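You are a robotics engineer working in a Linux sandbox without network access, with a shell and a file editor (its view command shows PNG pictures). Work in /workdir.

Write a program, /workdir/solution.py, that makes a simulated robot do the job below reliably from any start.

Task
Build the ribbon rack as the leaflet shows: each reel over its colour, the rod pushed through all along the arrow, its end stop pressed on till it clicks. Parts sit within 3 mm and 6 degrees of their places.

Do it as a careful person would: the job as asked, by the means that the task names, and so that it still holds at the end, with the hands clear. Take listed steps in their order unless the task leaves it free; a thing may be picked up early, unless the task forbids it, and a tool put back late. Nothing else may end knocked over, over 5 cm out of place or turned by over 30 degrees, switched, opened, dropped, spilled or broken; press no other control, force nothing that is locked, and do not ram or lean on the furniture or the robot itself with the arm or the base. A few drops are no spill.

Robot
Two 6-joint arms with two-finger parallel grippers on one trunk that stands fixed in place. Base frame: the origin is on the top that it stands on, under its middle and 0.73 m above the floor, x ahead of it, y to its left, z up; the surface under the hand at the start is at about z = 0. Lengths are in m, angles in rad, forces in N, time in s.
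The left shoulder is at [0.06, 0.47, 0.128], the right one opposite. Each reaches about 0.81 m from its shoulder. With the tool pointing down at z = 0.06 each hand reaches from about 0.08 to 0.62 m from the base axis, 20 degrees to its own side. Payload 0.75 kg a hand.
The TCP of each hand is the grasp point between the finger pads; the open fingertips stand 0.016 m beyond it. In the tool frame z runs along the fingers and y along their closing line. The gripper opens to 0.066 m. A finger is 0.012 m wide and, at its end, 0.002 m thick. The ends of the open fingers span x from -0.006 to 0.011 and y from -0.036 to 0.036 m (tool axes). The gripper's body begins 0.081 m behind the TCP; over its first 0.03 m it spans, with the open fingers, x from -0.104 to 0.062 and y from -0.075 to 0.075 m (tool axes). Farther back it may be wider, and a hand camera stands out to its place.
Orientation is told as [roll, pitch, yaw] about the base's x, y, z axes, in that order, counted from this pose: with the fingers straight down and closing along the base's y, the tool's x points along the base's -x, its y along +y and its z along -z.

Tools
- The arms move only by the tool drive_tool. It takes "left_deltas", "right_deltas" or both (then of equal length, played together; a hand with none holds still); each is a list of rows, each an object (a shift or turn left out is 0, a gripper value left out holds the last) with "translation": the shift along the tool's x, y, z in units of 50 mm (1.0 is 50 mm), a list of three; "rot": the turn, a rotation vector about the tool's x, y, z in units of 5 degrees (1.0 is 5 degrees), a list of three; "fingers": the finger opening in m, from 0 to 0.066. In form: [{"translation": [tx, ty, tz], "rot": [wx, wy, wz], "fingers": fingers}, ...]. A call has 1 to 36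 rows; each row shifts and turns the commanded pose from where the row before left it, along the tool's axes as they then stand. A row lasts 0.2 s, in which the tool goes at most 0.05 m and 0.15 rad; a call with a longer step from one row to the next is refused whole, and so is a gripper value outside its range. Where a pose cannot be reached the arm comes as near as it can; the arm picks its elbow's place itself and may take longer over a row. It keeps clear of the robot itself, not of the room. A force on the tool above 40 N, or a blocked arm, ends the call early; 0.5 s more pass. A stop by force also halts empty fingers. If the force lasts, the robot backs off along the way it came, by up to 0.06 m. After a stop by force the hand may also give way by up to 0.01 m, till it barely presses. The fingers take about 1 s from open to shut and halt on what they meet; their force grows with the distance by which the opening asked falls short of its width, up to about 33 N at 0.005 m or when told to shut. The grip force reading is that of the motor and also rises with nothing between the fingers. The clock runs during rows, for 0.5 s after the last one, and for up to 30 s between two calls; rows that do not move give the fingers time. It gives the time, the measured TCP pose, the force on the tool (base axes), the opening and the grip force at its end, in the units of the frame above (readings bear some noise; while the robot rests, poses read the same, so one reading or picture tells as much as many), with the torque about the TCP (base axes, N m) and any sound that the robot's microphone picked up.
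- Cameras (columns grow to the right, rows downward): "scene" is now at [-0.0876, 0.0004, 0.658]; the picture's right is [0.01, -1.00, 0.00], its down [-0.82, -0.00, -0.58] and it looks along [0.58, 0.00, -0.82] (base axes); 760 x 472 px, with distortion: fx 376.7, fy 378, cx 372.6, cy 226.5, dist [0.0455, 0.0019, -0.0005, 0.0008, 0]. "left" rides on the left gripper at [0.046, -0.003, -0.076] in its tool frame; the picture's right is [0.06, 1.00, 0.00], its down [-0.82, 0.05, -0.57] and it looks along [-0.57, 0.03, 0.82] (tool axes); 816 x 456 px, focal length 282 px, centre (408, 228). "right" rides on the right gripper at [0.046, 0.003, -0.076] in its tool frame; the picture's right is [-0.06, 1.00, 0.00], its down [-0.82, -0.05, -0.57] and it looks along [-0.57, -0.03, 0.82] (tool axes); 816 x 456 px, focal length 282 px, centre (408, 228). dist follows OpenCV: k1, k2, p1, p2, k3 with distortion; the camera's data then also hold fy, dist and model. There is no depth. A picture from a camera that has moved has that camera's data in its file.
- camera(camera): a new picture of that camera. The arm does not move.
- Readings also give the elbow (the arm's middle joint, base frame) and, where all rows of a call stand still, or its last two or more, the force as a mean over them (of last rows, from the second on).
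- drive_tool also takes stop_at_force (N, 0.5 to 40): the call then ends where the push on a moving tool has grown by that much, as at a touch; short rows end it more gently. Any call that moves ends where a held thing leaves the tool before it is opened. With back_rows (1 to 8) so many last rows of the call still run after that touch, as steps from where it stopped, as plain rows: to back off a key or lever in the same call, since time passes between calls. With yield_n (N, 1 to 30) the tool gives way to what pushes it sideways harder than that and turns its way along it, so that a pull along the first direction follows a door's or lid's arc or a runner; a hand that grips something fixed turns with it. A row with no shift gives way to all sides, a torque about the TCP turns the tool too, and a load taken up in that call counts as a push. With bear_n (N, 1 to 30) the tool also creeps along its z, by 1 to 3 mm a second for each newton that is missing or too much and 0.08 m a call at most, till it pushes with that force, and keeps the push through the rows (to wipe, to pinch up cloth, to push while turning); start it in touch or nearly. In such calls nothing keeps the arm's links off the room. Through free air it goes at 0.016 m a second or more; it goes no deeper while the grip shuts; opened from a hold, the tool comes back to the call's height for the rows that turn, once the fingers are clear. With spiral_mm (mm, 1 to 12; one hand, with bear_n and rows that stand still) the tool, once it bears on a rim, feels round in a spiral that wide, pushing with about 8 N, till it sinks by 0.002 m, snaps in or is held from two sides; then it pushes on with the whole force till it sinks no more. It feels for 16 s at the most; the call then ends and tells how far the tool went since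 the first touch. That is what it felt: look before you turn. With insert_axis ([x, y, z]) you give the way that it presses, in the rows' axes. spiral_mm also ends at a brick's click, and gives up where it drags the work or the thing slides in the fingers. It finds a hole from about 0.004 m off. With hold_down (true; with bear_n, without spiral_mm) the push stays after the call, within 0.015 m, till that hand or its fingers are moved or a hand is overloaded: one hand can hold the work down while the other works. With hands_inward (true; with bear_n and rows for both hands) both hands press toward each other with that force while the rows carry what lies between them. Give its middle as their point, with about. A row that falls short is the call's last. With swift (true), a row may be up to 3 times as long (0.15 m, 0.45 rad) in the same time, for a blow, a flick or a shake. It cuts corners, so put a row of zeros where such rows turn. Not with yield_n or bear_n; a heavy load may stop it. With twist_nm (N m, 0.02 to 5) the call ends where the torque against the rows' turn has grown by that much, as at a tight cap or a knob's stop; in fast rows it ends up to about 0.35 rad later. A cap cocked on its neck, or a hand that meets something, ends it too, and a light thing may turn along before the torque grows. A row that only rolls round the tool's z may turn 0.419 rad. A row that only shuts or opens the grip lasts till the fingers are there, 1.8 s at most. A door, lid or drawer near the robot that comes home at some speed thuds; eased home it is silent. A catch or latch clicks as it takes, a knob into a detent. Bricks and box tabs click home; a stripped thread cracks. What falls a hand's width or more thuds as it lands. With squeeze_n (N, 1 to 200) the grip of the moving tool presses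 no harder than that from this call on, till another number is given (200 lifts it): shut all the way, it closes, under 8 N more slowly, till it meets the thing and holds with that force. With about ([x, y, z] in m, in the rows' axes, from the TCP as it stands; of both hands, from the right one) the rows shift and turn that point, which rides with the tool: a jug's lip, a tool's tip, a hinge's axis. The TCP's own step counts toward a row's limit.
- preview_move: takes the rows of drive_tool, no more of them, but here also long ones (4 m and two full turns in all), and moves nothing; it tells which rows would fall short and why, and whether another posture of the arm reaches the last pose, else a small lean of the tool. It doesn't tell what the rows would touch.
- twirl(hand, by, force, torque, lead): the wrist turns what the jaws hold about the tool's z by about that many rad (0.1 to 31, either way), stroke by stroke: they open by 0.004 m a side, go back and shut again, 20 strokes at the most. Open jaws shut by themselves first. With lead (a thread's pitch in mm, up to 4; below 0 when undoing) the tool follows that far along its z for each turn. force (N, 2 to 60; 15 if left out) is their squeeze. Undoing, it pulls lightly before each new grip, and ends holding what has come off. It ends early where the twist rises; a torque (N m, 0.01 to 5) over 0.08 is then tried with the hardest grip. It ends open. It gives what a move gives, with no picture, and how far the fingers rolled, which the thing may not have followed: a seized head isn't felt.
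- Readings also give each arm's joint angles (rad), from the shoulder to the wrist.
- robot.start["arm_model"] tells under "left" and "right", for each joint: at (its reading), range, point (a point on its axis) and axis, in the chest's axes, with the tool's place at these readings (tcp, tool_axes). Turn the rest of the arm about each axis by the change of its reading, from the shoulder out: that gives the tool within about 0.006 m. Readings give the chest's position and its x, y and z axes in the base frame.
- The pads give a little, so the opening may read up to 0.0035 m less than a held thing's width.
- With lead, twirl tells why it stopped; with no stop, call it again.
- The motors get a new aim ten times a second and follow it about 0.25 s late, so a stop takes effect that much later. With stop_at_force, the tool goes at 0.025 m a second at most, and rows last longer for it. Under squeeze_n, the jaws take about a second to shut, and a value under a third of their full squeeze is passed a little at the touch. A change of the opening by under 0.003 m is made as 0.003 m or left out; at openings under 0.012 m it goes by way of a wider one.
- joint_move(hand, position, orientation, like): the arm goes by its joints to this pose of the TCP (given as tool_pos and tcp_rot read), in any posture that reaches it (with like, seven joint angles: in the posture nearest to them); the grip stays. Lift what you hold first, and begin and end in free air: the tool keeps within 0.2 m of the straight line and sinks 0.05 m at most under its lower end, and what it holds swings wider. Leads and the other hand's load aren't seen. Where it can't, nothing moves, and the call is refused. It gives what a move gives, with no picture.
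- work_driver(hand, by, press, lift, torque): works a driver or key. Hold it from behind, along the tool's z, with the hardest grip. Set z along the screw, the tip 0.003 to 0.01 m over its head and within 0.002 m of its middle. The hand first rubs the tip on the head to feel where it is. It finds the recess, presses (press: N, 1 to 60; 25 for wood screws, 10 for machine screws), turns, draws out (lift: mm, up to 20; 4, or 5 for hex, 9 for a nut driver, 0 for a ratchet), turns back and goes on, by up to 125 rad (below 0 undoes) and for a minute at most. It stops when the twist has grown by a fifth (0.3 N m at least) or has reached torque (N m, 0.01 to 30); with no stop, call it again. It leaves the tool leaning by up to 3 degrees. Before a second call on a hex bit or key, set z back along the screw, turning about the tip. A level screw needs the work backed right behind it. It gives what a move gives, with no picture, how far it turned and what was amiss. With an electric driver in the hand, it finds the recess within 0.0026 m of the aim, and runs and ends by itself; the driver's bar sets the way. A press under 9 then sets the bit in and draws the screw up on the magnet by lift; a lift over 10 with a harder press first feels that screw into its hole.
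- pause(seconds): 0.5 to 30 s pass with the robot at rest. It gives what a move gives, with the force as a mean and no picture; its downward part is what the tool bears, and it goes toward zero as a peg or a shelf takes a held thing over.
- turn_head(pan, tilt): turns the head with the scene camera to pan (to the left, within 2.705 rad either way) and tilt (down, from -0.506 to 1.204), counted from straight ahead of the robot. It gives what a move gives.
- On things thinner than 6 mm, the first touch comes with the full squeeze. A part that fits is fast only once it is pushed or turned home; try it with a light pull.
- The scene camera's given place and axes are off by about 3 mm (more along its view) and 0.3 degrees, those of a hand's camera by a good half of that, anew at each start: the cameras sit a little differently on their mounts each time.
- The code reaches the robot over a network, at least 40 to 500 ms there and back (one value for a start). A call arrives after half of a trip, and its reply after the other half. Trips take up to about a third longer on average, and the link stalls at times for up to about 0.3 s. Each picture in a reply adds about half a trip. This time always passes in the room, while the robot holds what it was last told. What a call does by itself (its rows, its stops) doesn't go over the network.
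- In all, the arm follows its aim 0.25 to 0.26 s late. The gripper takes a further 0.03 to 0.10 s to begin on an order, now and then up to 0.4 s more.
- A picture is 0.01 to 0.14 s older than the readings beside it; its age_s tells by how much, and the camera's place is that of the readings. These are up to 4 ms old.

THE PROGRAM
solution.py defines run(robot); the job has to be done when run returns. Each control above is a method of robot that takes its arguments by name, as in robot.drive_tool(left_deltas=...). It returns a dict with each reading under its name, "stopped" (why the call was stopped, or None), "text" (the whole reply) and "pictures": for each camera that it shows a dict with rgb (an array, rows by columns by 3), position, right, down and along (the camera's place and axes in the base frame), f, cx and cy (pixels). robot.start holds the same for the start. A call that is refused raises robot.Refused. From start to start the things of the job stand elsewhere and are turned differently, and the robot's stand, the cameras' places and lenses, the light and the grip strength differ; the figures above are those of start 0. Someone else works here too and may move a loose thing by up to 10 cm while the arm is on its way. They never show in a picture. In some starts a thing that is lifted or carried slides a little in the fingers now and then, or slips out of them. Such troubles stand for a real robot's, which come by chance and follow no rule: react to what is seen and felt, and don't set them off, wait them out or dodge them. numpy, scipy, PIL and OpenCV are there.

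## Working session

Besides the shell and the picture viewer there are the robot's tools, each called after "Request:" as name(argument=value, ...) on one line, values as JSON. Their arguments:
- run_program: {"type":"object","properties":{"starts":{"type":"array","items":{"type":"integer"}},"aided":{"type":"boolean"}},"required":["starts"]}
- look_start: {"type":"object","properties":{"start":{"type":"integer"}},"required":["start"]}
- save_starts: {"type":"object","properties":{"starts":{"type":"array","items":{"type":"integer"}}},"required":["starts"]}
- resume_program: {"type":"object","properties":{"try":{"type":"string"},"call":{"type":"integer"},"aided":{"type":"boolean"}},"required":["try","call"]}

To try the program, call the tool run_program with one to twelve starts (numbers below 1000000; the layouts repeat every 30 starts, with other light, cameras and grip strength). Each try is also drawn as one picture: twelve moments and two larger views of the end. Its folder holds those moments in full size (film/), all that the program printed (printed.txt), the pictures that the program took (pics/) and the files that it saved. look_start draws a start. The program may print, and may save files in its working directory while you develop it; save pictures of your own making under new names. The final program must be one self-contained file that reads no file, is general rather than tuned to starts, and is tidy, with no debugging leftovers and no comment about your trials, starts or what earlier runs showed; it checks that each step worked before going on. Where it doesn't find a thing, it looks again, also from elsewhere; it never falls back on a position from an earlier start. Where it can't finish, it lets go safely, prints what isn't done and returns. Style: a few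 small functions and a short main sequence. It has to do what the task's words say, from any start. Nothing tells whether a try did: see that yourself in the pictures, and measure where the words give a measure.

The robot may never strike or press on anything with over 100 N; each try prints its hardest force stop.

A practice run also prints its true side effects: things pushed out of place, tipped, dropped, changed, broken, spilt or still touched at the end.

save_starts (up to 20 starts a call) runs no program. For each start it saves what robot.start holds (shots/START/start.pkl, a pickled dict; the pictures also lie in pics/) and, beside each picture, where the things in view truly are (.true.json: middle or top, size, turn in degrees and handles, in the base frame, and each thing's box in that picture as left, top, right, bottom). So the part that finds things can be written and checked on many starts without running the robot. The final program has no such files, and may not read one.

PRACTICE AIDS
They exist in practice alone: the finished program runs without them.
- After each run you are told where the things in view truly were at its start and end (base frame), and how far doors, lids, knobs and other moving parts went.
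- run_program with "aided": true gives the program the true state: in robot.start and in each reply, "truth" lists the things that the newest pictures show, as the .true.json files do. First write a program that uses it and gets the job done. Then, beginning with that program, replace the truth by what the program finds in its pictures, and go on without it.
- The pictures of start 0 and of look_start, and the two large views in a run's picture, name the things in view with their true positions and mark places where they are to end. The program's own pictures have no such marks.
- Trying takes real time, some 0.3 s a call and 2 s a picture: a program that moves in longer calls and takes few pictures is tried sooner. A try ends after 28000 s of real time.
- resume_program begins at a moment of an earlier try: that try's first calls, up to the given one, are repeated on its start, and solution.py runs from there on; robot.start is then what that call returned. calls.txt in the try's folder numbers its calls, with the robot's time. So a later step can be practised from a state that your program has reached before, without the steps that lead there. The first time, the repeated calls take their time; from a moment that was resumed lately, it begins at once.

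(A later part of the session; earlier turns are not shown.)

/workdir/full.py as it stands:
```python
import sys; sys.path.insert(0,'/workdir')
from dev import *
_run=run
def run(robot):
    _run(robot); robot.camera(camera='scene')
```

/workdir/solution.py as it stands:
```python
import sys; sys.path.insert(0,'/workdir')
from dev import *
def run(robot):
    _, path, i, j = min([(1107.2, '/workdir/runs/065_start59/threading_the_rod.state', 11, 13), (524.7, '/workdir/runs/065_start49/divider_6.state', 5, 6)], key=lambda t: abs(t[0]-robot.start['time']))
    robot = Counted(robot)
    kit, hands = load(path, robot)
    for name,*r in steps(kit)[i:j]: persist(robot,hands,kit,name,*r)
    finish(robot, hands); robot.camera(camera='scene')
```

```bash
cd /workdir && cat src/78_bar.py src/90_main.py dev.py
```

```text
# ---------------------------------------------------------------- guide bar and scale

def bar_seat(base):
    return base.pose @ step(0, PEGS[0][1], DECK + 4)


def bar_ways(pose, seat):
    """Grips near the middle, where the bar cannot swing down between the pads."""
    return [Way(abs(pitch - 5) / 8 + abs(x - 15) / 6, step(x) @ tips_below(pitch, -2), 14, pose @ a, seat @ b)
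            for x in (15, -15, -40) for pitch in range(-15, 46, 10) for a in FLIPS for b in FLIPS]


def move_bar(hand, bar, base, seat):
    def enter():
        return (lower(hand, seat, 9) and lower(hand, seat, 1) or hand.spiral()) and height(bar, seat) < 9
    seat = pick(hand, bar, bar_ways(bar.pose, seat), 20).put_as
    rest(hand, base, on_deck(base, seat, 0, GROOVE), 0)
    if not insert(hand, base, step(z=25) @ seat, enter, (0.8, 0.6, 2, 2, 0.6, 0.2), (0.01, 0.3, 0.01, 0.3, 1.5, 0.5), tries=3):
        raise Trouble('the guide bar does not go onto the pegs')
    let_go(hand, base, 22)
    check_from_aside(hand, bar, seat, 1, (0.5, 0.5, 5, 0.3, 2, 0.3))


def scale_seat(base):
    return base.pose @ step(0, GROOVE, DECK - 12)


def scale_ways(pose, seat):
    """In its holder the scale shows its numbers to the robot; in the groove they have to face the rack's front."""
    back = seat[:3, 1] if norm(pose[:3, 3] - seat[:3, 3]) < 0.03 else (1, 0, 0)
    pose = max((pose @ flip for flip in FLIPS), key=lambda pose: pose[:3, 1] @ back)
    return [Way(abs(pitch - 5) / 12 + abs(x) / 6, step(x, 0, 30) @ tips_below(pitch, 15), 3, pose @ a, seat @ a)
            for x in (0, -25, 25, -50, 50, -85) for pitch in range(-25, 46, 10) for a in FLIPS]


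def slide_home(hand, seat):
    """With one end in the groove, slides the scale to and fro till the other end drops in."""
    return any(lower(hand, seat @ step(x), -1, 5) for x in (0, 2.5, -2.5, 5, -5, 8, -8))


def move_scale(hand, scale, base, seat):
    def enter():
        return (lower(hand, seat, 6.5) or hand.spiral()) and height(scale, seat) < 9.5 and slide_home(hand, seat)
    seat = pick(hand, scale, scale_ways(scale.pose, seat), 25, gap=14).put_as
    rest(hand, base, on_deck(base, seat, 0, GROOVE + 5.5), 0)
    if not insert(hand, base, step(z=21) @ seat, enter, (1, 0.5, 2, 1, 0.6, 0.2), (0.01, 0.3, 0.01, 0.5, 0.01, 0.5), tries=3):
        raise Trouble('the scale does not go into the groove')
    let_go(hand, base, 12)
    check_from_aside(hand, scale, seat, 1, (2, 0.3, 5, 1, 2.5, 0.3), spare=9)


def set_bar(hands, kit):
    deliver(hands, kit.bar, kit.base, bar_seat(kit.base), [], bar_ways, move_bar)


def set_scale(hands, kit):
    deliver(hands, kit.scale, kit.base, scale_seat(kit.base), [], scale_ways, move_scale)


# ---------------------------------------------------------------- the job

GLANCES = (0, 0), (0.3, 0.08), (-0.3, 0.08), (0, -0.15)
TRIES = 5


def survey(robot, kit, supports, near):
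    """Finds these supports with the things on them, turning the head to look again where one is missed."""
    pan, tilt = robot.start['head pan, tilt']
    for glance, (aside, down) in enumerate(GLANCES):
        if glance:
            robot.turn_head(pan=pan + aside, tilt=tilt + down)
        view = Overview(robot.camera(camera='scene')['pictures']['scene'])
        supports = [support for support in supports if not kit.locate(view, support, near)]
        overview(view, kit)  # dev
        if not supports:
            return
    raise Trouble(f'the {supports[0].name} is not found')


def get_ready(robot, kit):
    hands = [Hand(robot, side, kit) for side in ('left', 'right')]
    hands[0].mate, hands[1].mate = hands[::-1]
    for hand in hands:
        hand.jump(hand.home)
        hand.calibrate()
    return hands


def recover(robot, hands, kit):
    """Takes the hands out of the way and looks anew where the things are."""
    for hand in sorted(hands, key=lambda hand: bool(hand.load)):
        withdraw(hand)
        if not hand.load:
            hand.jump(hand.home)
        if norm(hand.offset) > 15 * MM:
            hand.pose = hand.reading
    free, before = [b for b in kit.parts if all(b is not hand.load for hand in hands)], kit.base.pose
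    wanted = [kit.base, *(b if b.missing else b.on for b in free)]
    survey(robot, kit, list(dict.fromkeys(wanted)), 0.15)
    for hand in hands:
        if hand.load:
            hand.way = hand.way._replace(put_as=kit.base.pose @ inv(before) @ hand.way.put_as)


def steps(kit):
    """The leaflet's steps, each as its name, its function and what that needs besides the hands and the kit."""
    slots, cradles = from_the_right(kit.base, SLOTS), from_the_right(kit.base, CRADLES.values())
    dividers, reels = sorted(kit.dividers, key=lambda b: b.pose[1, 3]), {CRADLES[b.name]: b for b in kit.reels}
    return [*((f'divider {i + 1}', set_divider, dividers[i], x) for i, x in enumerate(slots)),
            *((reels[x].name, set_reel, reels[x], x, cradles[i + 1:]) for i, x in enumerate(cradles)),
            ('threading the rod', thread_rod), ('pushing the rod home', push_rod_home), ('end stop', set_stop),
            ('guide bar', set_bar), ('scale', set_scale)]


def persist(robot, hands, kit, name, task, *needs):
    save(name, kit, hands)  # dev
    for attempt in range(TRIES):
        try:
            if attempt:
                save(f'{name} trouble{attempt}', kit, hands)  # dev
                recover(robot, hands, kit)
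            for hand in hands:
                hand.jump(hand.aim)
            return task(hands, kit, *needs)
        except (Trouble, robot.Refused) as trouble:
            print(f'{name}: {trouble}')
            note('TROUBLE', name, trouble)  # dev
    raise Trouble(f'gave up after {TRIES} attempts')


def put_down(hand):
    """Lays the load on the barest spot of the table within the hand's reach."""
    load, others = hand.load, [b for b in hand.world if b is not hand.load]
    points = apply(load.pose, np.linspace(0, load.shape.corners[::5], 5).reshape(-1, 3))
    moves = [shift(*np.r_[(x, y * hand.sign) - load.pose[:2, 3], -points[:, 2].min()]) for x in np.arange(0.1, 0.6, 0.05) for y in np.arange(0.1, 0.5, 0.05)]
    best = max(moves, key=lambda move: min(hand.margin(move @ hand.pose) * 2 * MM,
                                           *(b.distance(apply(move, points)) for b in others))) @ hand.pose
    hand.fly(step(z=25) @ best)
    hand.sink(best)
    let_go(hand, load, hand.way.width + 12)


def finish(robot, hands):
    for hand in hands:
        try:
            withdraw(hand)
            if hand.load:
                put_down(hand)
                hand.park()
        except (Trouble, robot.Refused) as trouble:
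            print(f'The {hand.side} hand could not be taken clear: {trouble}')


def run(robot):
    robot = Counted(robot)  # dev
    kit, hands, todo = Kit(), [], [('the whole rack',)]
    try:
        hands = get_ready(robot, kit)
        survey(robot, kit, [b for b in kit if b.on is b], 1.0)
        todo = steps(kit)
        while todo:
            persist(robot, hands, kit, *todo[0])
            del todo[0]
    except (Trouble, robot.Refused) as trouble:
        print(f"Not done: {', '.join(name for name, *_ in todo)} ({trouble}).")
    finish(robot, hands)
import glob, pickle, time, json, sys
for _f in sorted(glob.glob('/workdir/src/*.py')):
    exec(compile(open(_f).read(), _f, 'exec'), globals())
np.set_printoptions(precision=3, suppress=True, linewidth=170)
from mont import mont
def things(r):
    T = {}
    for t in r['truth']: T.setdefault(t['name'], []).append(t)
    return T
def flat(t): return shift(*t['centre'][:2]) @ turn(z=t['yaw'])
def tool_of(r, h):
    P = shift(*r[h+'_tool_pos']); P[:3,:3] = Rotation.from_euler('xyz', r[h+'_tcp_rot']).as_matrix() @ np.diag([-1.,1,-1]); return P
def mmdeg(t): return np.r_[t[:3]*1000, t[3:]].round(2)
def draw(view, bodies, others=(), s=1, spacing=3, raw=None):
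    a = cv2.resize(np.uint8(view.rgb if raw is None else raw)[..., ::-1], None, fx=s, fy=s, interpolation=cv2.INTER_CUBIC)
    o = Outline(view, list(bodies), list(others), spacing); m = o.matches(view)
    for p, k in zip(view.project(o.points)[0], m):
        cv2.circle(a, tuple(np.int32(((p+.5)*s-.5)*16)), 10 if s > 1 else 6, (0, 255, 0) if k > .5 else (0, 255, 255) if k > .2 else (0, 0, 255), -1, cv2.LINE_AA, 4)
    return a
def snap(robot, state, cam, name):
    c = robot.camera(camera=cam)
    pickle.dump({'pic': c['pictures'][cam], 'truth': c.get('truth'), 'r': {k: v for k, v in state.items() if k not in ('pictures',)}, 'cam': cam}, open('%s.pkl' % name, 'wb'))
    return c
def P(xyz, yaw=0, pitch=0, roll=0): return shift(*xyz) @ turn(z=yaw) @ turn(y=pitch) @ turn(x=roll) @ DOWN
def note(*a):
    out=[]
    for x in a:
        if isinstance(x, np.ndarray) and x.shape == (6,): out.append('['+' '.join('%.1f' % v for v in mmdeg(x))+']')
        elif isinstance(x, (float, np.floating)): out.append('%.2f' % x)
        else: out.append(str(x))
    with open('log.txt', 'a') as f: print(*out, file=f)
COUNT=[0]
def shot(hand, view, name, bodies=None, s=1):
    bodies = bodies or [b for b in hand.world if norm(b.pose[:3,3]-hand.pose[:3,3])<.2+b.shape.radius]
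    cv2.imwrite('d%03d_%s.jpg' % (COUNT[0], name), draw(view, bodies, hand.clutter(bodies), s=s)); note('  [d%03d_%s call %d]' % (COUNT[0], name, CALLS[0])); COUNT[0]+=1
def true_world(start):
    T = things(start); W = {}
    W['base'] = Body('base', BASE, flat(T['rack base'][0]))
    c = np.array([t['centre'] for t in T['divider']]); m = c.mean(0); d = c[-1]-c[0]; yaw = np.degrees(np.arctan2(d[1], d[0]))
    W['divider tray'] = Body('divider tray', DIVIDER_TRAY, shift(*m[:2]) @ turn(z=yaw))
    for i in range(6): W['divider%d' % i] = Body('divider%d' % i, DIVIDER, W['divider tray'].pose @ shift((2.5-i)*.044, 0, .006))
    c = {k: np.array(T[k.replace(' reel',' ribbon reel')][0]['centre']) for k in RIBBONS}; yaw = T['red ribbon reel'][0]['yaw']-90
    W['reel tray'] = Body('reel tray', REEL_TRAY, shift(*np.mean(list(c.values()), 0)[:2]) @ turn(z=yaw))
    for k in RIBBONS: W[k] = Body(k, REELS[k], shift(*c[k]) @ turn(z=yaw))
    t = T['reel rod'][0]; W['rod tray'] = Body('rod tray', ROD_TRAY, flat(t) @ turn(z=90)); W['rod'] = Body('rod', ROD, W['rod tray'].pose @ shift(z=.025))
    W['stop'] = Body('stop', STOP, W['rod tray'].pose @ shift(0, -.051, .016))
    W['bar'] = Body('bar', BAR, flat(T['guide bar'][0]))
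    W['scale tray'] = Body('scale tray', SCALE_TRAY, flat(T['brass inch scale'][0])); W['scale'] = Body('scale', SCALE, W['scale tray'].pose @ shift(z=.004))
    for k, b in W.items():
        if k.startswith('divider'): b.on = W['divider tray']
        if k in RIBBONS: b.on = W['reel tray']
        if k in ('rod', 'stop'): b.on = W['rod tray']
        if k == 'scale': b.on = W['scale tray']
    return W
LOG=[]
_take=Arm.take
def take(self, reply):
    _take(self, reply)
_play=Arm.play_out
def play_out(self, aims):
    try: _play(self, aims)
    finally:
        LOG.append(dict(side=self.side, t=self.reply['time'], aim=self.inverse(aims[-1]), q=self.joints, f=self.force, m=np.array(self.reply[self.side+'_torque']), n=len(aims)))
        if len(LOG) % 10 == 0: pickle.dump(LOG, open('log.pkl', 'wb'))
Arm.play_out=play_out
def truth_of(robot, name, near, cam='scene'):
    T = things(robot.camera(camera=cam)).get(name, [])
    return min(T, key=lambda t: norm(np.array(t['centre'])-near)) if T else None

CALLS=[0]
class Counted:
    def __init__(self, robot): self.r = robot; self.start = robot.start; self.Refused = robot.Refused
    def __getattr__(self, name):
        f = getattr(self.r, name)
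        def g(**k):
            CALLS[0] += 1
            r = f(**k)
            if r.get('truth'):
                with open('truths.jsonl', 'a') as o: print(json.dumps([CALLS[0], k.get('camera'), r.get('time'), r['truth']], default=str), file=o)
            if r.get('heard'): note('   HEARD', CALLS[0], r['heard'])
            if r.get('stopped'): note('   STOPPED', CALLS[0], r['stopped'])
            return r
        return g
def begin(robot):
    W = true_world(robot.start); world = list(W.values())
    hands = [Hand(robot, side, world) for side in ('left', 'right')]
    hands[0].mate, hands[1].mate = hands[::-1]
    for a in hands:
        p = [.3, .4*a.sign, .26]
        a.take(robot.joint_move(hand=a.side, position=p, orientation=[0, 0, 0])); a.aim = P(p)
        a.calibrate()
    return W, hands
def save(name, W, hands):
    r = hands[0].robot
    for h in hands: h.robot = None
    pickle.dump((W, hands, CALLS[0]), open(name.replace(' ', '_') + '.state', 'wb'))
    for h in hands: h.robot = r
    note('SAVED', name, 'after call', CALLS[0], 'time', max(h.reply['time'] for h in hands))
def load(path, robot):
    W, hands, CALLS[0] = pickle.load(open(path, 'rb'))
    for h in hands: h.robot = robot
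    if not hasattr(W, 'leaflet'):
        import t31
        W.leaflet = Body('leaflet', LEAFLET, np.eye(4)); W.append(W.leaflet); W.locate(t31.scene(path.split('/')[-2]), W.leaflet)
        W.parts = [*W.dividers, *W.reels, W.rod, W.stop, W.bar, W.scale]
        for r in W.reels: r.name += ' reel'
        for h in hands: h.way = None
    for h in hands:
        if not hasattr(h, 'trim'): h.trim = np.array([h.sag, h.sag])
    hands[0].mate, hands[1].mate = hands[::-1]
    return W, hands

SIGHTS=[]
_sight=Hand.sight
def sight(self, support, *a, **k):
    v=_sight(self, support, *a, **k)
    SIGHTS.append((self.side, support.name, self.reading, self.pose, self.load and self.load.name)); pickle.dump(SIGHTS, open('sights.pkl','wb'))
    return v
Hand.sight=sight
def keep(hand, view, name):
    r=hand.robot; hand.robot=hand.mate.robot=None; sl=view.slopes; view.slopes=None; rgb=view.rgb; view.rgb=np.float16(rgb)
    pickle.dump((hand, view), open(name+'.view','wb')); hand.robot=hand.mate.robot=r; view.slopes=sl; view.rgb=rgb
def reshape(W):
    for k, b in W.items():
        b.shape = DIVIDER if k[:-1] == 'divider' else REELS[k] if k in REELS else globals()[k.upper().replace(' ', '_')]
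def true_in(robot, name, frame, cam):
    T = things(robot.camera(camera=cam)); t = T.get(name, [None])[0]
    if t: return (apply(inv(frame), t['centre'])*1000).round(1).tolist(), t.get('yaw'), t.get('tilt'), t.get('foot_top_z'), T.get('rack base', [{}])[0].get('centre')
def overview(view, kit):
    cv2.imwrite('d%03d_scene.jpg' % COUNT[0], draw(view, list(kit), [], s=2)); note('  [d%03d_scene call %d]' % (COUNT[0], CALLS[0])); COUNT[0]+=1
```

```bash
cd /workdir && cp full.py solution.py && grep -c "" runs/066_start59/log.txt runs/067_start49/log.txt; grep -E "TROUBLE|INSERT|SEATED" runs/066_start59/log.txt runs/067_start49/log.txt | tail
```

```text
runs/066_start59/log.txt:109
runs/067_start49/log.txt:55
runs/067_start49/log.txt: INSERT failed divider 0
runs/067_start49/log.txt: INSERT ok divider 1
runs/067_start49/log.txt: SEATED divider True [-0.1 0.6 0.0 1.1 -0.0 0.0] 0.61 305
```

Request:
run_program(starts=[134,144,143,139,149,133,130,131,141,132,126,129], aided=true)

```text
start 134: the program ran to its end; ended at 431 s after 192 calls; force stops 0; side effects: rr divider4 is still touched; picture: runs/068_start134/film.png
truly, at the start (base frame, m): rack base middle [0.277, -0.065, 0.021], turned 105.0 degrees; divider middle [0.092, 0.309, 0.037], turned -93.0 degrees; divider middle [0.089, 0.265, 0.037], turned -93.0 degrees; divider middle [0.087, 0.221, 0.037], turned -93.0 degrees; divider middle [0.085, 0.177, 0.037], turned -93.0 degrees; divider middle [0.082, 0.133, 0.037], turned -93.0 degrees; divider middle [0.08, 0.089, 0.037], turned -93.0 degrees; red ribbon reel middle [0.324, 0.235, 0.034], turned -9.0 degrees; yellow ribbon reel middle [0.349, 0.398, 0.034], turned -9.0 degrees; green ribbon reel middle [0.316, 0.181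, 0.034], turned -9.0 degrees; blue ribbon reel middle [0.332, 0.29, 0.034], turned -9.0 degrees; purple ribbon reel middle [0.341, 0.344, 0.034], turned -9.0 degrees; reel rod middle [0.187, -0.406, 0.025], turned 8.0 degrees; guide bar middle [0.371, -0.366, 0.005], turned -80.0 degrees; brass inch scale middle [0.106, -0.058, 0.019], turned -108.0 degrees; black end stop middle [0.238, -0.397, 0.016], turned -172.0 degrees
truly, at the end (base frame, m): rack base middle [0.277, -0.065, 0.021], turned 105.0 degrees; divider middle [0.092, 0.308, 0.037], turned -93.0 degrees; divider middle [0.089, 0.264, 0.037], turned -93.0 degrees; divider middle [0.087, 0.221, 0.037], turned -93.0 degrees; divider middle [0.085, 0.177, 0.037], turned -93.0 degrees; divider middle [0.306, -0.369, 0.279], turned -76.0 degrees; divider middle [0.285, -0.166, 0.041], turned -75.0 degrees; red ribbon reel middle [0.324, 0.235, 0.034], turned -9.0 degrees; yellow ribbon reel middle [0.349, 0.398, 0.034], turned -9.0 degrees; green ribbon reel middle [0.316, 0.181, 0.034], turned -9.0 degrees; blue ribbon reel middle [0.332, 0.29, 0.034], turned -9.0 degrees; purple ribbon reel middle [0.341, 0.344, 0.034], turned -9.0 degrees; reel rod middle [0.187, -0.406, 0.025], turned 8.0 degrees; guide bar middle [0.371, -0.366, 0.005], turned -80.0 degrees; brass inch scale middle [0.106, -0.058, 0.019], turned -108.0 degrees; black end stop middle [0.238, -0.397, 0.016], turned -172.0 degrees
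divider 2: the divider does not go in
divider 2: the right arm cannot reach [ 0.307 -0.399  0.265]
divider 2: the right arm cannot reach [ 0.307 -0.399  0.265]
divider 2: the right arm was stopped: out of reach
divider 2: the right arm cannot reach [ 0.307 -0.399  0.265]
Not done: divider 2, divider 3, divider 4, divider 5, divider 6, red reel, yellow reel, green reel, blue reel, purple reel, threading the rod, pushing the rod home, end stop, guide bar, scale (gave up after 5 attempts).
The right hand could not be taken clear: the right arm cannot reach [ 0.307 -0.399  0.265]

start 144: the program ran to its end; ended at 1762 s after 818 calls; force stops 0; side effects: none; picture: runs/068_start144/film.png
truly, at the start (base frame, m): rack base middle [0.285, -0.033, 0.021], turned -94.0 degrees; divider middle [0.207, 0.405, 0.037], turned -92.0 degrees; divider middle [0.206, 0.361, 0.037], turned -92.0 degrees; divider middle [0.204, 0.317, 0.037], turned -92.0 degrees; divider middle [0.203, 0.273, 0.037], turned -92.0 degrees; divider middle [0.201, 0.229, 0.037], turned -92.0 degrees; divider middle [0.2, 0.185, 0.037], turned -92.0 degrees; red ribbon reel middle [0.306, 0.23, 0.034], turned 6.0 degrees; yellow ribbon reel middle [0.287, 0.394, 0.034], turned 6.0 degrees; green ribbon reel middle [0.312, 0.175, 0.034], turned 6.0 degrees; blue ribbon reel middle [0.3, 0.284, 0.034], turned 6.0 degrees; purple ribbon reel middle [0.294, 0.339, 0.034], turned 6.0 degrees; reel rod middle [0.134, -0.246, 0.025], turned -1.0 degrees; guide bar middle [0.351, -0.398, 0.005], turned -25.0 degrees; brass inch scale middle [0.125, 0.031, 0.019], turned -63.0 degrees; black end stop middle [0.185, -0.245, 0.016], turned 179.0 degrees
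truly, at the end (base frame, m): rack base middle [0.286, -0.031, 0.021], turned -94.0 degrees; divider middle [0.31, 0.067, 0.041], turned 86.0 degrees; divider middle [0.308, 0.027, 0.041], turned 86.0 degrees; divider middle [0.305, -0.013, 0.041], turned 86.0 degrees; divider middle [0.303, -0.052, 0.041], turned 86.0 degrees; divider middle [0.3, -0.092, 0.041], turned 86.0 degrees; divider middle [0.298, -0.132, 0.041], turned 86.0 degrees; red ribbon reel middle [0.31, 0.047, 0.053], turned 176.0 degrees; yellow ribbon reel middle [0.308, 0.008, 0.053], turned 176.0 degrees; green ribbon reel middle [0.305, -0.032, 0.053], turned -4.0 degrees; blue ribbon reel middle [0.302, -0.072, 0.053], turned -4.0 degrees; purple ribbon reel middle [0.299, -0.111, 0.053], turned -4.0 degrees; reel rod middle [0.305, -0.034, 0.056], turned 176.0 degrees; guide bar middle [0.258, -0.029, 0.031], turned -94.0 degrees; brass inch scale middle [0.238, -0.028, 0.025], turned -94.0 degrees; black end stop middle [0.313, 0.087, 0.056], turned -4.0 degrees

start 143: the program ran to its end; ended at 1461 s after 739 calls; force stops 0; side effects: none; picture: runs/068_start143/film.png
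truly, at the start (base frame, m): rack base middle [0.342, 0.007, 0.021], turned -94.0 degrees; divider middle [0.107, 0.28, 0.037], turned -93.0 degrees; divider middle [0.105, 0.236, 0.037], turned -93.0 degrees; divider middle [0.103, 0.192, 0.037], turned -93.0 degrees; divider middle [0.101, 0.148, 0.037], turned -93.0 degrees; divider middle [0.099, 0.104, 0.037], turned -93.0 degrees; divider middle [0.097, 0.06, 0.037], turned -93.0 degrees; red ribbon reel middle [0.278, 0.273, 0.034], turned -4.0 degrees; yellow ribbon reel middle [0.288, 0.438, 0.034], turned -4.0 degrees; green ribbon reel middle [0.274, 0.218, 0.034], turned -4.0 degrees; blue ribbon reel middle [0.281, 0.328, 0.034], turned -4.0 degrees; purple ribbon reel middle [0.285, 0.383, 0.034], turned -4.0 degrees; reel rod middle [0.24, -0.341, 0.025], turned 6.0 degrees; guide bar middle [0.386, -0.378, 0.005], turned 86.0 degrees; brass inch scale middle [0.201, -0.055, 0.019], turned -96.0 degrees; black end stop middle [0.291, -0.334, 0.016], turned -174.0 degrees
truly, at the end (base frame, m): rack base middle [0.349, 0.026, 0.021], turned -91.0 degrees; divider middle [0.368, 0.126, 0.041], turned 89.0 degrees; divider middle [0.368, 0.086, 0.041], turned -91.0 degrees; divider middle [0.367, 0.046, 0.041], turned -91.0 degrees; divider middle [0.367, 0.006, 0.041], turned -91.0 degrees; divider middle [0.366, -0.034, 0.041], turned 89.0 degrees; divider middle [0.366, -0.074, 0.041], turned 89.0 degrees; red ribbon reel middle [0.368, 0.105, 0.053], turned -1.0 degrees; yellow ribbon reel middle [0.369, 0.065, 0.053], turned 179.0 degrees; green ribbon reel middle [0.368, 0.026, 0.053], turned 179.0 degrees; blue ribbon reel middle [0.368, -0.015, 0.053], turned 178.0 degrees; purple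 ribbon reel middle [0.367, -0.053, 0.053], turned 179.0 degrees; reel rod middle [0.368, 0.024, 0.056], turned 179.0 degrees; guide bar middle [0.321, 0.027, 0.031], turned -91.0 degrees; brass inch scale middle [0.301, 0.026, 0.025], turned -91.0 degrees; black end stop middle [0.369, 0.145, 0.056], turned 179.0 degrees

start 139: the program ran to its end; ended at 610 s after 277 calls; force stops 0; side effects: none; picture: runs/068_start139/film.png
truly, at the start (base frame, m): rack base middle [0.394, -0.017, 0.021], turned -97.0 degrees; divider middle [0.131, 0.359, 0.037], turned -63.0 degrees; divider middle [0.151, 0.32, 0.037], turned -63.0 degrees; divider middle [0.171, 0.281, 0.037], turned -63.0 degrees; divider middle [0.191, 0.242, 0.037], turned -63.0 degrees; divider middle [0.211, 0.203, 0.037], turned -63.0 degrees; divider middle [0.232, 0.164, 0.037], turned -63.0 degrees; red ribbon reel middle [0.382, 0.307, 0.034], turned -9.0 degrees; yellow ribbon reel middle [0.409, 0.47, 0.034], turned -9.0 degrees; green ribbon reel middle [0.373, 0.253, 0.034], turned -9.0 degrees; blue ribbon reel middle [0.391, 0.361, 0.034], turned -9.0 degrees; purple ribbon reel middle [0.4, 0.416, 0.034], turned -9.0 degrees; reel rod middle [0.177, -0.313, 0.025], turned 16.0 degrees; guide bar middle [0.38, -0.305, 0.005], turned -62.0 degrees; brass inch scale middle [0.247, -0.038, 0.019], turned -69.0 degrees; black end stop middle [0.225, -0.298, 0.016], turned -164.0 degrees
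truly, at the end (base frame, m): rack base middle [0.394, -0.017, 0.021], turned -97.0 degrees; divider middle [0.133, 0.355, 0.037], turned -63.0 degrees; divider middle [0.109, 0.255, 0.006], turned -165.0 degrees; divider middle [0.414, 0.001, 0.041], turned -97.0 degrees; divider middle [0.409, -0.039, 0.041], turned -97.0 degrees; divider middle [0.404, -0.079, 0.041], turned -97.0 degrees; divider middle [0.399, -0.118, 0.041], turned -98.0 degrees; red ribbon reel middle [0.382, 0.307, 0.034], turned -9.0 degrees; yellow ribbon reel middle [0.409, 0.47, 0.034], turned -9.0 degrees; green ribbon reel middle [0.373, 0.253, 0.034], turned -9.0 degrees; blue ribbon reel middle [0.391, 0.361, 0.034], turned -9.0 degrees; purple ribbon reel middle [0.4, 0.416, 0.034], turned -9.0 degrees; reel rod middle [0.177, -0.313, 0.025], turned 16.0 degrees; guide bar middle [0.38, -0.305, 0.005], turned -62.0 degrees; brass inch scale middle [0.247, -0.038, 0.019], turned -69.0 degrees; black end stop middle [0.225, -0.298, 0.016], turned -164.0 degrees
divider 5: the left arm was stopped: stopped in row 4 (left hand): the held thing left the tool; the commanded pose is now the measured one
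divider 5: the left arm finds no way to reach the divider and its place
divider 5: the left arm finds no way to reach the divider and its place
divider 5: the left arm finds no way to reach the divider and its place
divider 5: the left arm finds no way to reach the divider and its place
Not done: divider 5, divider 6, purple reel, blue reel, green reel, yellow reel, red reel, threading the rod, pushing the rod home, end stop, guide bar, scale (gave up after 5 attempts).

start 149: the program ran to its end; ended at 1709 s after 913 calls; force stops 0; side effects: none; picture: runs/068_start149/film.png
truly, at the start (base frame, m): rack base middle [0.359, -0.062, 0.021], turned -88.0 degrees; divider middle [0.099, 0.328, 0.037], turned -73.0 degrees; divider middle [0.111, 0.286, 0.037], turned -73.0 degrees; divider middle [0.124, 0.244, 0.037], turned -73.0 degrees; divider middle [0.137, 0.202, 0.037], turned -73.0 degrees; divider middle [0.15, 0.16, 0.037], turned -73.0 degrees; divider middle [0.163, 0.118, 0.037], turned -73.0 degrees; red ribbon reel middle [0.367, 0.247, 0.034], turned -20.0 degrees; yellow ribbon reel middle [0.424, 0.402, 0.034], turned -20.0 degrees; green ribbon reel middle [0.348, 0.195, 0.034], turned -20.0 degrees; blue ribbon reel middle [0.386, 0.298, 0.034], turned -20.0 degrees; purple ribbon reel middle [0.405, 0.35, 0.034], turned -20.0 degrees; reel rod middle [0.182, -0.381, 0.025], turned 0.0 degrees; guide bar middle [0.415, -0.377, 0.005], turned 95.0 degrees; brass inch scale middle [0.219, -0.04, 0.019], turned -82.0 degrees; black end stop middle [0.233, -0.38, 0.016], turned 180.0 degrees
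truly, at the end (base frame, m): rack base middle [0.36, -0.062, 0.021], turned -88.0 degrees; divider middle [0.374, 0.039, 0.041], turned 92.0 degrees; divider middle [0.376, -0.001, 0.041], turned 92.0 degrees; divider middle [0.377, -0.041, 0.041], turned 92.0 degrees; divider middle [0.379, -0.081, 0.041], turned 92.0 degrees; divider middle [0.38, -0.121, 0.041], turned 92.0 degrees; divider middle [0.382, -0.16, 0.041], turned -88.0 degrees; red ribbon reel middle [0.376, 0.019, 0.053], turned -178.0 degrees; yellow ribbon reel middle [0.378, -0.021, 0.053], turned -178.0 degrees; green ribbon reel middle [0.379, -0.061, 0.053], turned -178.0 degrees; blue ribbon reel middle [0.381, -0.1, 0.053], turned -178.0 degrees; purple ribbon reel middle [0.382, -0.141, 0.053], turned -177.0 degrees; reel rod middle [0.379, -0.065, 0.056], turned -178.0 degrees; guide bar middle [0.331, -0.062, 0.031], turned -88.0 degrees; brass inch scale middle [0.311, -0.063, 0.025], turned -88.0 degrees; black end stop middle [0.374, 0.057, 0.056], turned -178.0 degrees
divider 6: the divider does not sit right
guide bar: the guide bar is not where it was

start 133: the program ran to its end; ended at 1484 s after 828 calls; force stops 0; side effects: none; picture: runs/068_start133/film.png
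truly, at the start (base frame, m): rack base middle [0.36, -0.012, 0.021], turned -80.0 degrees; divider middle [0.177, 0.392, 0.037], turned -66.0 degrees; divider middle [0.195, 0.352, 0.037], turned -66.0 degrees; divider middle [0.213, 0.312, 0.037], turned -66.0 degrees; divider middle [0.23, 0.271, 0.037], turned -66.0 degrees; divider middle [0.248, 0.231, 0.037], turned -66.0 degrees; divider middle [0.266, 0.191, 0.037], turned -66.0 degrees; red ribbon reel middle [0.374, 0.31, 0.034], turned -17.0 degrees; yellow ribbon reel middle [0.424, 0.467, 0.034], turned -17.0 degrees; green ribbon reel middle [0.358, 0.257, 0.034], turned -17.0 degrees; blue ribbon reel middle [0.391, 0.362, 0.034], turned -17.0 degrees; purple ribbon reel middle [0.407, 0.415, 0.034], turned -17.0 degrees; reel rod middle [0.21, -0.338, 0.025], turned -9.0 degrees; guide bar middle [0.494, -0.4, 0.005], turned 158.0 degrees; brass inch scale middle [0.215, 0.028, 0.019], turned -102.0 degrees; black end stop middle [0.261, -0.345, 0.016], turned 171.0 degrees
truly, at the end (base frame, m): rack base middle [0.361, -0.01, 0.021], turned -79.0 degrees; divider middle [0.36, 0.092, 0.041], turned 101.0 degrees; divider middle [0.367, 0.053, 0.041], turned 101.0 degrees; divider middle [0.375, 0.013, 0.041], turned 101.0 degrees; divider middle [0.383, -0.026, 0.041], turned -79.0 degrees; divider middle [0.39, -0.065, 0.041], turned 101.0 degrees; divider middle [0.398, -0.104, 0.041], turned 101.0 degrees; red ribbon reel middle [0.364, 0.072, 0.053], turned 11.0 degrees; yellow ribbon reel middle [0.372, 0.033, 0.053], turned 11.0 degrees; green ribbon reel middle [0.38, -0.005, 0.053], turned -169.0 degrees; blue ribbon reel middle [0.387, -0.043, 0.053], turned -169.0 degrees;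 purple ribbon reel middle [0.394, -0.084, 0.053], turned 11.0 degrees; reel rod middle [0.38, -0.008, 0.056], turned -169.0 degrees; guide bar middle [0.333, -0.015, 0.031], turned 101.0 degrees; brass inch scale middle [0.313, -0.019, 0.025], turned -79.0 degrees; black end stop middle [0.357, 0.111, 0.056], turned 11.0 degrees

start 130: the program ran to its end; ended at 1230 s after 734 calls; force stops 0; side effects: none; picture: runs/068_start130/film.png
truly, at the start (base frame, m): rack base middle [0.345, 0.006, 0.021], turned -113.0 degrees; divider middle [0.116, 0.336, 0.037], turned -84.0 degrees; divider middle [0.12, 0.293, 0.037], turned -84.0 degrees; divider middle [0.125, 0.249, 0.037], turned -84.0 degrees; divider middle [0.129, 0.205, 0.037], turned -84.0 degrees; divider middle [0.133, 0.161, 0.037], turned -84.0 degrees; divider middle [0.138, 0.118, 0.037], turned -84.0 degrees; red ribbon reel middle [0.4, 0.314, 0.034], turned 30.0 degrees; yellow ribbon reel middle [0.317, 0.456, 0.034], turned 30.0 degrees; green ribbon reel middle [0.427, 0.266, 0.034], turned 30.0 degrees; blue ribbon reel middle [0.372, 0.361, 0.034], turned 30.0 degrees; purple ribbon reel middle [0.344, 0.409, 0.034], turned 30.0 degrees; reel rod middle [0.243, -0.315, 0.025], turned -8.0 degrees; guide bar middle [0.491, -0.363, 0.005], turned -73.0 degrees; brass inch scale middle [0.157, -0.046, 0.019], turned -89.0 degrees; black end stop middle [0.294, -0.32, 0.016], turned 172.0 degrees
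truly, at the end (base frame, m): rack base middle [0.347, 0.01, 0.021], turned -112.0 degrees; divider middle [0.402, 0.095, 0.041], turned 68.0 degrees; divider middle [0.387, 0.058, 0.041], turned 68.0 degrees; divider middle [0.372, 0.021, 0.041], turned -112.0 degrees; divider middle [0.357, -0.016, 0.041], turned -112.0 degrees; divider middle [0.342, -0.053, 0.041], turned -112.0 degrees; divider middle [0.327, -0.089, 0.041], turned 68.0 degrees; red ribbon reel middle [0.395, 0.077, 0.053], turned -22.0 degrees; yellow ribbon reel middle [0.38, 0.04, 0.053], turned 158.0 degrees; green ribbon reel middle [0.366, 0.003, 0.053], turned 158.0 degrees; blue ribbon reel middle [0.349, -0.035, 0.053], turned 158.0 degrees; purple ribbon reel middle [0.335, -0.07, 0.053], turned 158.0 degrees; reel rod middle [0.364, 0.001, 0.056], turned 158.0 degrees; guide bar middle [0.322, 0.021, 0.031], turned 68.0 degrees; brass inch scale middle [0.303, 0.027, 0.025], turned -112.0 degrees; black end stop middle [0.41, 0.113, 0.056], turned -22.0 degrees
divider 6: the divider does not sit right

start 131: the program ran to its end; ended at 1698 s after 906 calls; force stops 0; side effects: none; picture: runs/068_start131/film.png
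truly, at the start (base frame, m): rack base middle [0.408, -0.035, 0.021], turned -96.0 degrees; divider middle [0.166, 0.363, 0.037], turned -62.0 degrees; divider middle [0.187, 0.325, 0.037], turned -62.0 degrees; divider middle [0.208, 0.286, 0.037], turned -62.0 degrees; divider middle [0.229, 0.247, 0.037], turned -62.0 degrees; divider middle [0.249, 0.209, 0.037], turned -62.0 degrees; divider middle [0.27, 0.17, 0.037], turned -62.0 degrees; red ribbon reel middle [0.362, 0.213, 0.034], turned -6.0 degrees; yellow ribbon reel middle [0.378, 0.377, 0.034], turned -6.0 degrees; green ribbon reel middle [0.357, 0.158, 0.034], turned -6.0 degrees; blue ribbon reel middle [0.368, 0.268, 0.034], turned -6.0 degrees; purple ribbon reel middle [0.373, 0.322, 0.034], turned -6.0 degrees; reel rod middle [0.241, -0.373, 0.025], turned 15.0 degrees; guide bar middle [0.538, -0.445, 0.005], turned -37.0 degrees; brass inch scale middle [0.239, -0.045, 0.019], turned -120.0 degrees; black end stop middle [0.29, -0.359, 0.016], turned -165.0 degrees
truly, at the end (base frame, m): rack base middle [0.409, -0.033, 0.021], turned -95.0 degrees; divider middle [0.435, 0.065, 0.041], turned 85.0 degrees; divider middle [0.432, 0.025, 0.041], turned 85.0 degrees; divider middle [0.429, -0.015, 0.041], turned 85.0 degrees; divider middle [0.425, -0.055, 0.041], turned 85.0 degrees; divider middle [0.422, -0.095, 0.041], turned 85.0 degrees; divider middle [0.418, -0.134, 0.041], turned 85.0 degrees; red ribbon reel middle [0.435, 0.044, 0.053], turned 175.0 degrees; yellow ribbon reel middle [0.431, 0.005, 0.053], turned 175.0 degrees; green ribbon reel middle [0.428, -0.035, 0.053], turned 175.0 degrees; blue ribbon reel middle [0.425, -0.073, 0.053], turned 175.0 degrees; purple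 ribbon reel middle [0.421, -0.114, 0.053], turned 175.0 degrees; reel rod middle [0.427, -0.037, 0.056], turned 175.0 degrees; guide bar middle [0.38, -0.03, 0.031], turned 85.0 degrees; brass inch scale middle [0.36, -0.03, 0.025], turned -95.0 degrees; black end stop middle [0.438, 0.084, 0.056], turned -5.0 degrees
divider 6: the divider does not sit right

start 141: the program ran to its end; ended at 1697 s after 923 calls; force stops 0; side effects: none; picture: runs/068_start141/film.png
truly, at the start (base frame, m): rack base middle [0.342, -0.054, 0.021], turned -90.0 degrees; divider middle [0.218, 0.364, 0.037], turned -70.0 degrees; divider middle [0.234, 0.323, 0.037], turned -70.0 degrees; divider middle [0.249, 0.282, 0.037], turned -70.0 degrees; divider middle [0.264, 0.24, 0.037], turned -70.0 degrees; divider middle [0.28, 0.199, 0.037], turned -70.0 degrees; divider middle [0.295, 0.158, 0.037], turned -70.0 degrees; red ribbon reel middle [0.467, 0.238, 0.034], turned -14.0 degrees; yellow ribbon reel middle [0.507, 0.398, 0.034], turned -14.0 degrees; green ribbon reel middle [0.453, 0.185, 0.034], turned -14.0 degrees; blue ribbon reel middle [0.48, 0.291, 0.034], turned -14.0 degrees; purple ribbon reel middle [0.493, 0.345, 0.034], turned -14.0 degrees; reel rod middle [0.238, -0.393, 0.025], turned 17.0 degrees; guide bar middle [0.042, -0.217, 0.005], turned -97.0 degrees; brass inch scale middle [0.227, -0.09, 0.019], turned -98.0 degrees; black end stop middle [0.287, -0.377, 0.016], turned -163.0 degrees
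truly, at the end (base frame, m): rack base middle [0.344, -0.051, 0.021], turned -89.0 degrees; divider middle [0.36, 0.049, 0.041], turned 91.0 degrees; divider middle [0.361, 0.009, 0.041], turned 91.0 degrees; divider middle [0.362, -0.031, 0.041], turned -89.0 degrees; divider middle [0.362, -0.071, 0.041], turned -89.0 degrees; divider middle [0.363, -0.111, 0.041], turned -89.0 degrees; divider middle [0.363, -0.151, 0.041], turned -89.0 degrees; red ribbon reel middle [0.362, 0.028, 0.053], turned -179.0 degrees; yellow ribbon reel middle [0.362, -0.011, 0.053], turned -180.0 degrees; green ribbon reel middle [0.363, -0.049, 0.053], turned -179.0 degrees; blue ribbon reel middle [0.364, -0.09, 0.053], turned -179.0 degrees; purple ribbon reel middle [0.364, -0.13, 0.053], turned -180.0 degrees; reel rod middle [0.363, -0.053, 0.056], turned 1.0 degrees; guide bar middle [0.305, -0.104, 0.029], turned 90.0 degrees; brass inch scale middle [0.227, -0.09, 0.019], turned -98.0 degrees; black end stop middle [0.361, 0.068, 0.056], turned -179.0 degrees
guide bar: the guide bar does not sit right
guide bar: the guide bar was not gripped
guide bar: the guide bar was not gripped
guide bar: the guide bar was not gripped
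guide bar: the guide bar is not where it was
Not done: guide bar, scale (gave up after 5 attempts).

start 132: the program ran to its end; ended at 1643 s after 926 calls; force stops 0; side effects: none; picture: runs/068_start132/film.png
truly, at the start (base frame, m): rack base middle [0.38, -0.042, 0.021], turned 101.0 degrees; divider middle [0.16, 0.346, 0.037], turned -72.0 degrees; divider middle [0.174, 0.304, 0.037], turned -72.0 degrees; divider middle [0.188, 0.262, 0.037], turned -72.0 degrees; divider middle [0.201, 0.22, 0.037], turned -72.0 degrees; divider middle [0.215, 0.178, 0.037], turned -72.0 degrees; divider middle [0.229, 0.137, 0.037], turned -72.0 degrees; red ribbon reel middle [0.428, 0.253, 0.034], turned 13.0 degrees; yellow ribbon reel middle [0.39, 0.413, 0.034], turned 13.0 degrees; green ribbon reel middle [0.44, 0.199, 0.034], turned 13.0 degrees; blue ribbon reel middle [0.415, 0.306, 0.034], turned 13.0 degrees; purple ribbon reel middle [0.403, 0.36, 0.034], turned 13.0 degrees; reel rod middle [0.188, -0.351, 0.025], turned -2.0 degrees; guide bar middle [0.383, -0.376, 0.005], turned 99.0 degrees; brass inch scale middle [0.222, -0.102, 0.019], turned -93.0 degrees; black end stop middle [0.239, -0.352, 0.016], turned 178.0 degrees
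truly, at the end (base frame, m): rack base middle [0.385, -0.049, 0.021], turned 100.0 degrees; divider middle [0.348, 0.046, 0.041], turned 100.0 degrees; divider middle [0.356, 0.007, 0.041], turned 100.0 degrees; divider middle [0.363, -0.032, 0.041], turned -80.0 degrees; divider middle [0.37, -0.071, 0.041], turned -80.0 degrees; divider middle [0.377, -0.111, 0.041], turned -80.0 degrees; divider middle [0.385, -0.15, 0.041], turned -80.0 degrees; red ribbon reel middle [0.38, -0.13, 0.053], turned 10.0 degrees; yellow ribbon reel middle [0.373, -0.093, 0.053], turned 11.0 degrees; green ribbon reel middle [0.365, -0.052, 0.053], turned 10.0 degrees; blue ribbon reel middle [0.358, -0.013, 0.053], turned 11.0 degrees; purple ribbon reel middle [0.352, 0.026, 0.053], turned 10.0 degrees; reel rod middle [0.365, -0.05, 0.056], turned 10.0 degrees; guide bar middle [0.421, -0.027, 0.029], turned 99.0 degrees; brass inch scale middle [0.222, -0.102, 0.019], turned -93.0 degrees; black end stop middle [0.387, -0.17, 0.056], turned 10.0 degrees
guide bar: the guide bar does not sit right
guide bar: the guide bar was not gripped
guide bar: the guide bar was not gripped
guide bar: the guide bar was not gripped
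guide bar: the guide bar was not gripped
Not done: guide bar, scale (gave up after 5 attempts).

start 126: the program ran to its end; ended at 1528 s after 883 calls; force stops 0; side effects: none; picture: runs/068_start126/film.png
truly, at the start (base frame, m): rack base middle [0.344, -0.059, 0.021], turned -97.0 degrees; divider middle [0.212, 0.34, 0.037], turned -120.0 degrees; divider middle [0.19, 0.302, 0.037], turned -120.0 degrees; divider middle [0.168, 0.264, 0.037], turned -120.0 degrees; divider middle [0.146, 0.226, 0.037], turned -120.0 degrees; divider middle [0.124, 0.188, 0.037], turned -120.0 degrees; divider middle [0.102, 0.15, 0.037], turned -120.0 degrees; red ribbon reel middle [0.342, 0.229, 0.034], turned -4.0 degrees; yellow ribbon reel middle [0.353, 0.394, 0.034], turned -4.0 degrees; green ribbon reel middle [0.338, 0.174, 0.034], turned -4.0 degrees; blue ribbon reel middle [0.346, 0.284, 0.034], turned -4.0 degrees; purple ribbon reel middle [0.349, 0.339, 0.034], turned -4.0 degrees; reel rod middle [0.216, -0.407, 0.025], turned 2.0 degrees; guide bar middle [0.522, -0.377, 0.005], turned -160.0 degrees; brass inch scale middle [0.199, -0.089, 0.019], turned -114.0 degrees; black end stop middle [0.267, -0.403, 0.016], turned -178.0 degrees
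truly, at the end (base frame, m): rack base middle [0.346, -0.055, 0.021], turned -96.0 degrees; divider middle [0.374, 0.042, 0.041], turned 85.0 degrees; divider middle [0.37, 0.002, 0.041], turned 84.0 degrees; divider middle [0.366, -0.037, 0.041], turned 84.0 degrees; divider middle [0.362, -0.077, 0.041], turned 84.0 degrees; divider middle [0.358, -0.117, 0.041], turned -96.0 degrees; divider middle [0.354, -0.156, 0.041], turned -96.0 degrees; red ribbon reel middle [0.373, 0.022, 0.053], turned 174.0 degrees; yellow ribbon reel middle [0.369, -0.018, 0.053], turned 174.0 degrees; green ribbon reel middle [0.365, -0.056, 0.053], turned 175.0 degrees; blue ribbon reel middle [0.361, -0.096, 0.053], turned 174.0 degrees; purple ribbon reel middle [0.356, -0.136, 0.053], turned 173.0 degrees; reel rod middle [0.364, -0.059, 0.056], turned 174.0 degrees; guide bar middle [0.317, -0.052, 0.031], turned 84.0 degrees; brass inch scale middle [0.298, -0.051, 0.025], turned -96.0 degrees; black end stop middle [0.377, 0.062, 0.056], turned 174.0 degrees

start 129: the program ran to its end; ended at 1420 s after 878 calls; force stops 0; side effects: none; picture: runs/068_start129/film.png
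truly, at the start (base frame, m): rack base middle [0.389, -0.055, 0.021], turned -102.0 degrees; divider middle [0.277, 0.397, 0.037], turned -91.0 degrees; divider middle [0.276, 0.353, 0.037], turned -91.0 degrees; divider middle [0.275, 0.309, 0.037], turned -91.0 degrees; divider middle [0.275, 0.265, 0.037], turned -91.0 degrees; divider middle [0.274, 0.221, 0.037], turned -91.0 degrees; divider middle [0.273, 0.177, 0.037], turned -91.0 degrees; red ribbon reel middle [0.431, 0.228, 0.034], turned -8.0 degrees; yellow ribbon reel middle [0.455, 0.392, 0.034], turned -8.0 degrees; green ribbon reel middle [0.424, 0.174, 0.034], turned -8.0 degrees; blue ribbon reel middle [0.439, 0.283, 0.034], turned -8.0 degrees; purple ribbon reel middle [0.447, 0.337, 0.034], turned -8.0 degrees; reel rod middle [0.207, -0.382, 0.025], turned 0.0 degrees; guide bar middle [0.483, -0.43, 0.005], turned -98.0 degrees; brass inch scale middle [0.24, -0.108, 0.019], turned -75.0 degrees; black end stop middle [0.258, -0.381, 0.016], turned -180.0 degrees
truly, at the end (base frame, m): rack base middle [0.406, -0.019, 0.021], turned -97.0 degrees; divider middle [0.437, 0.078, 0.041], turned -97.0 degrees; divider middle [0.432, 0.038, 0.041], turned -97.0 degrees; divider middle [0.427, -0.002, 0.041], turned -97.0 degrees; divider middle [0.422, -0.041, 0.041], turned -97.0 degrees; divider middle [0.417, -0.081, 0.041], turned 83.0 degrees; divider middle [0.412, -0.12, 0.041], turned 83.0 degrees; red ribbon reel middle [0.435, 0.057, 0.053], turned -7.0 degrees; yellow ribbon reel middle [0.43, 0.016, 0.053], turned 173.0 degrees; green ribbon reel middle [0.425, -0.023, 0.053], turned 173.0 degrees; blue ribbon reel middle [0.42, -0.062, 0.053], turned 173.0 degrees; purple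 ribbon reel middle [0.415, -0.102, 0.053], turned 173.0 degrees; reel rod middle [0.424, -0.026, 0.056], turned 173.0 degrees; guide bar middle [0.378, -0.015, 0.031], turned 83.0 degrees; brass inch scale middle [0.359, -0.013, 0.025], turned -97.0 degrees; black end stop middle [0.44, 0.095, 0.056], turned -7.0 degrees
threading the rod: the rod does not go through
```

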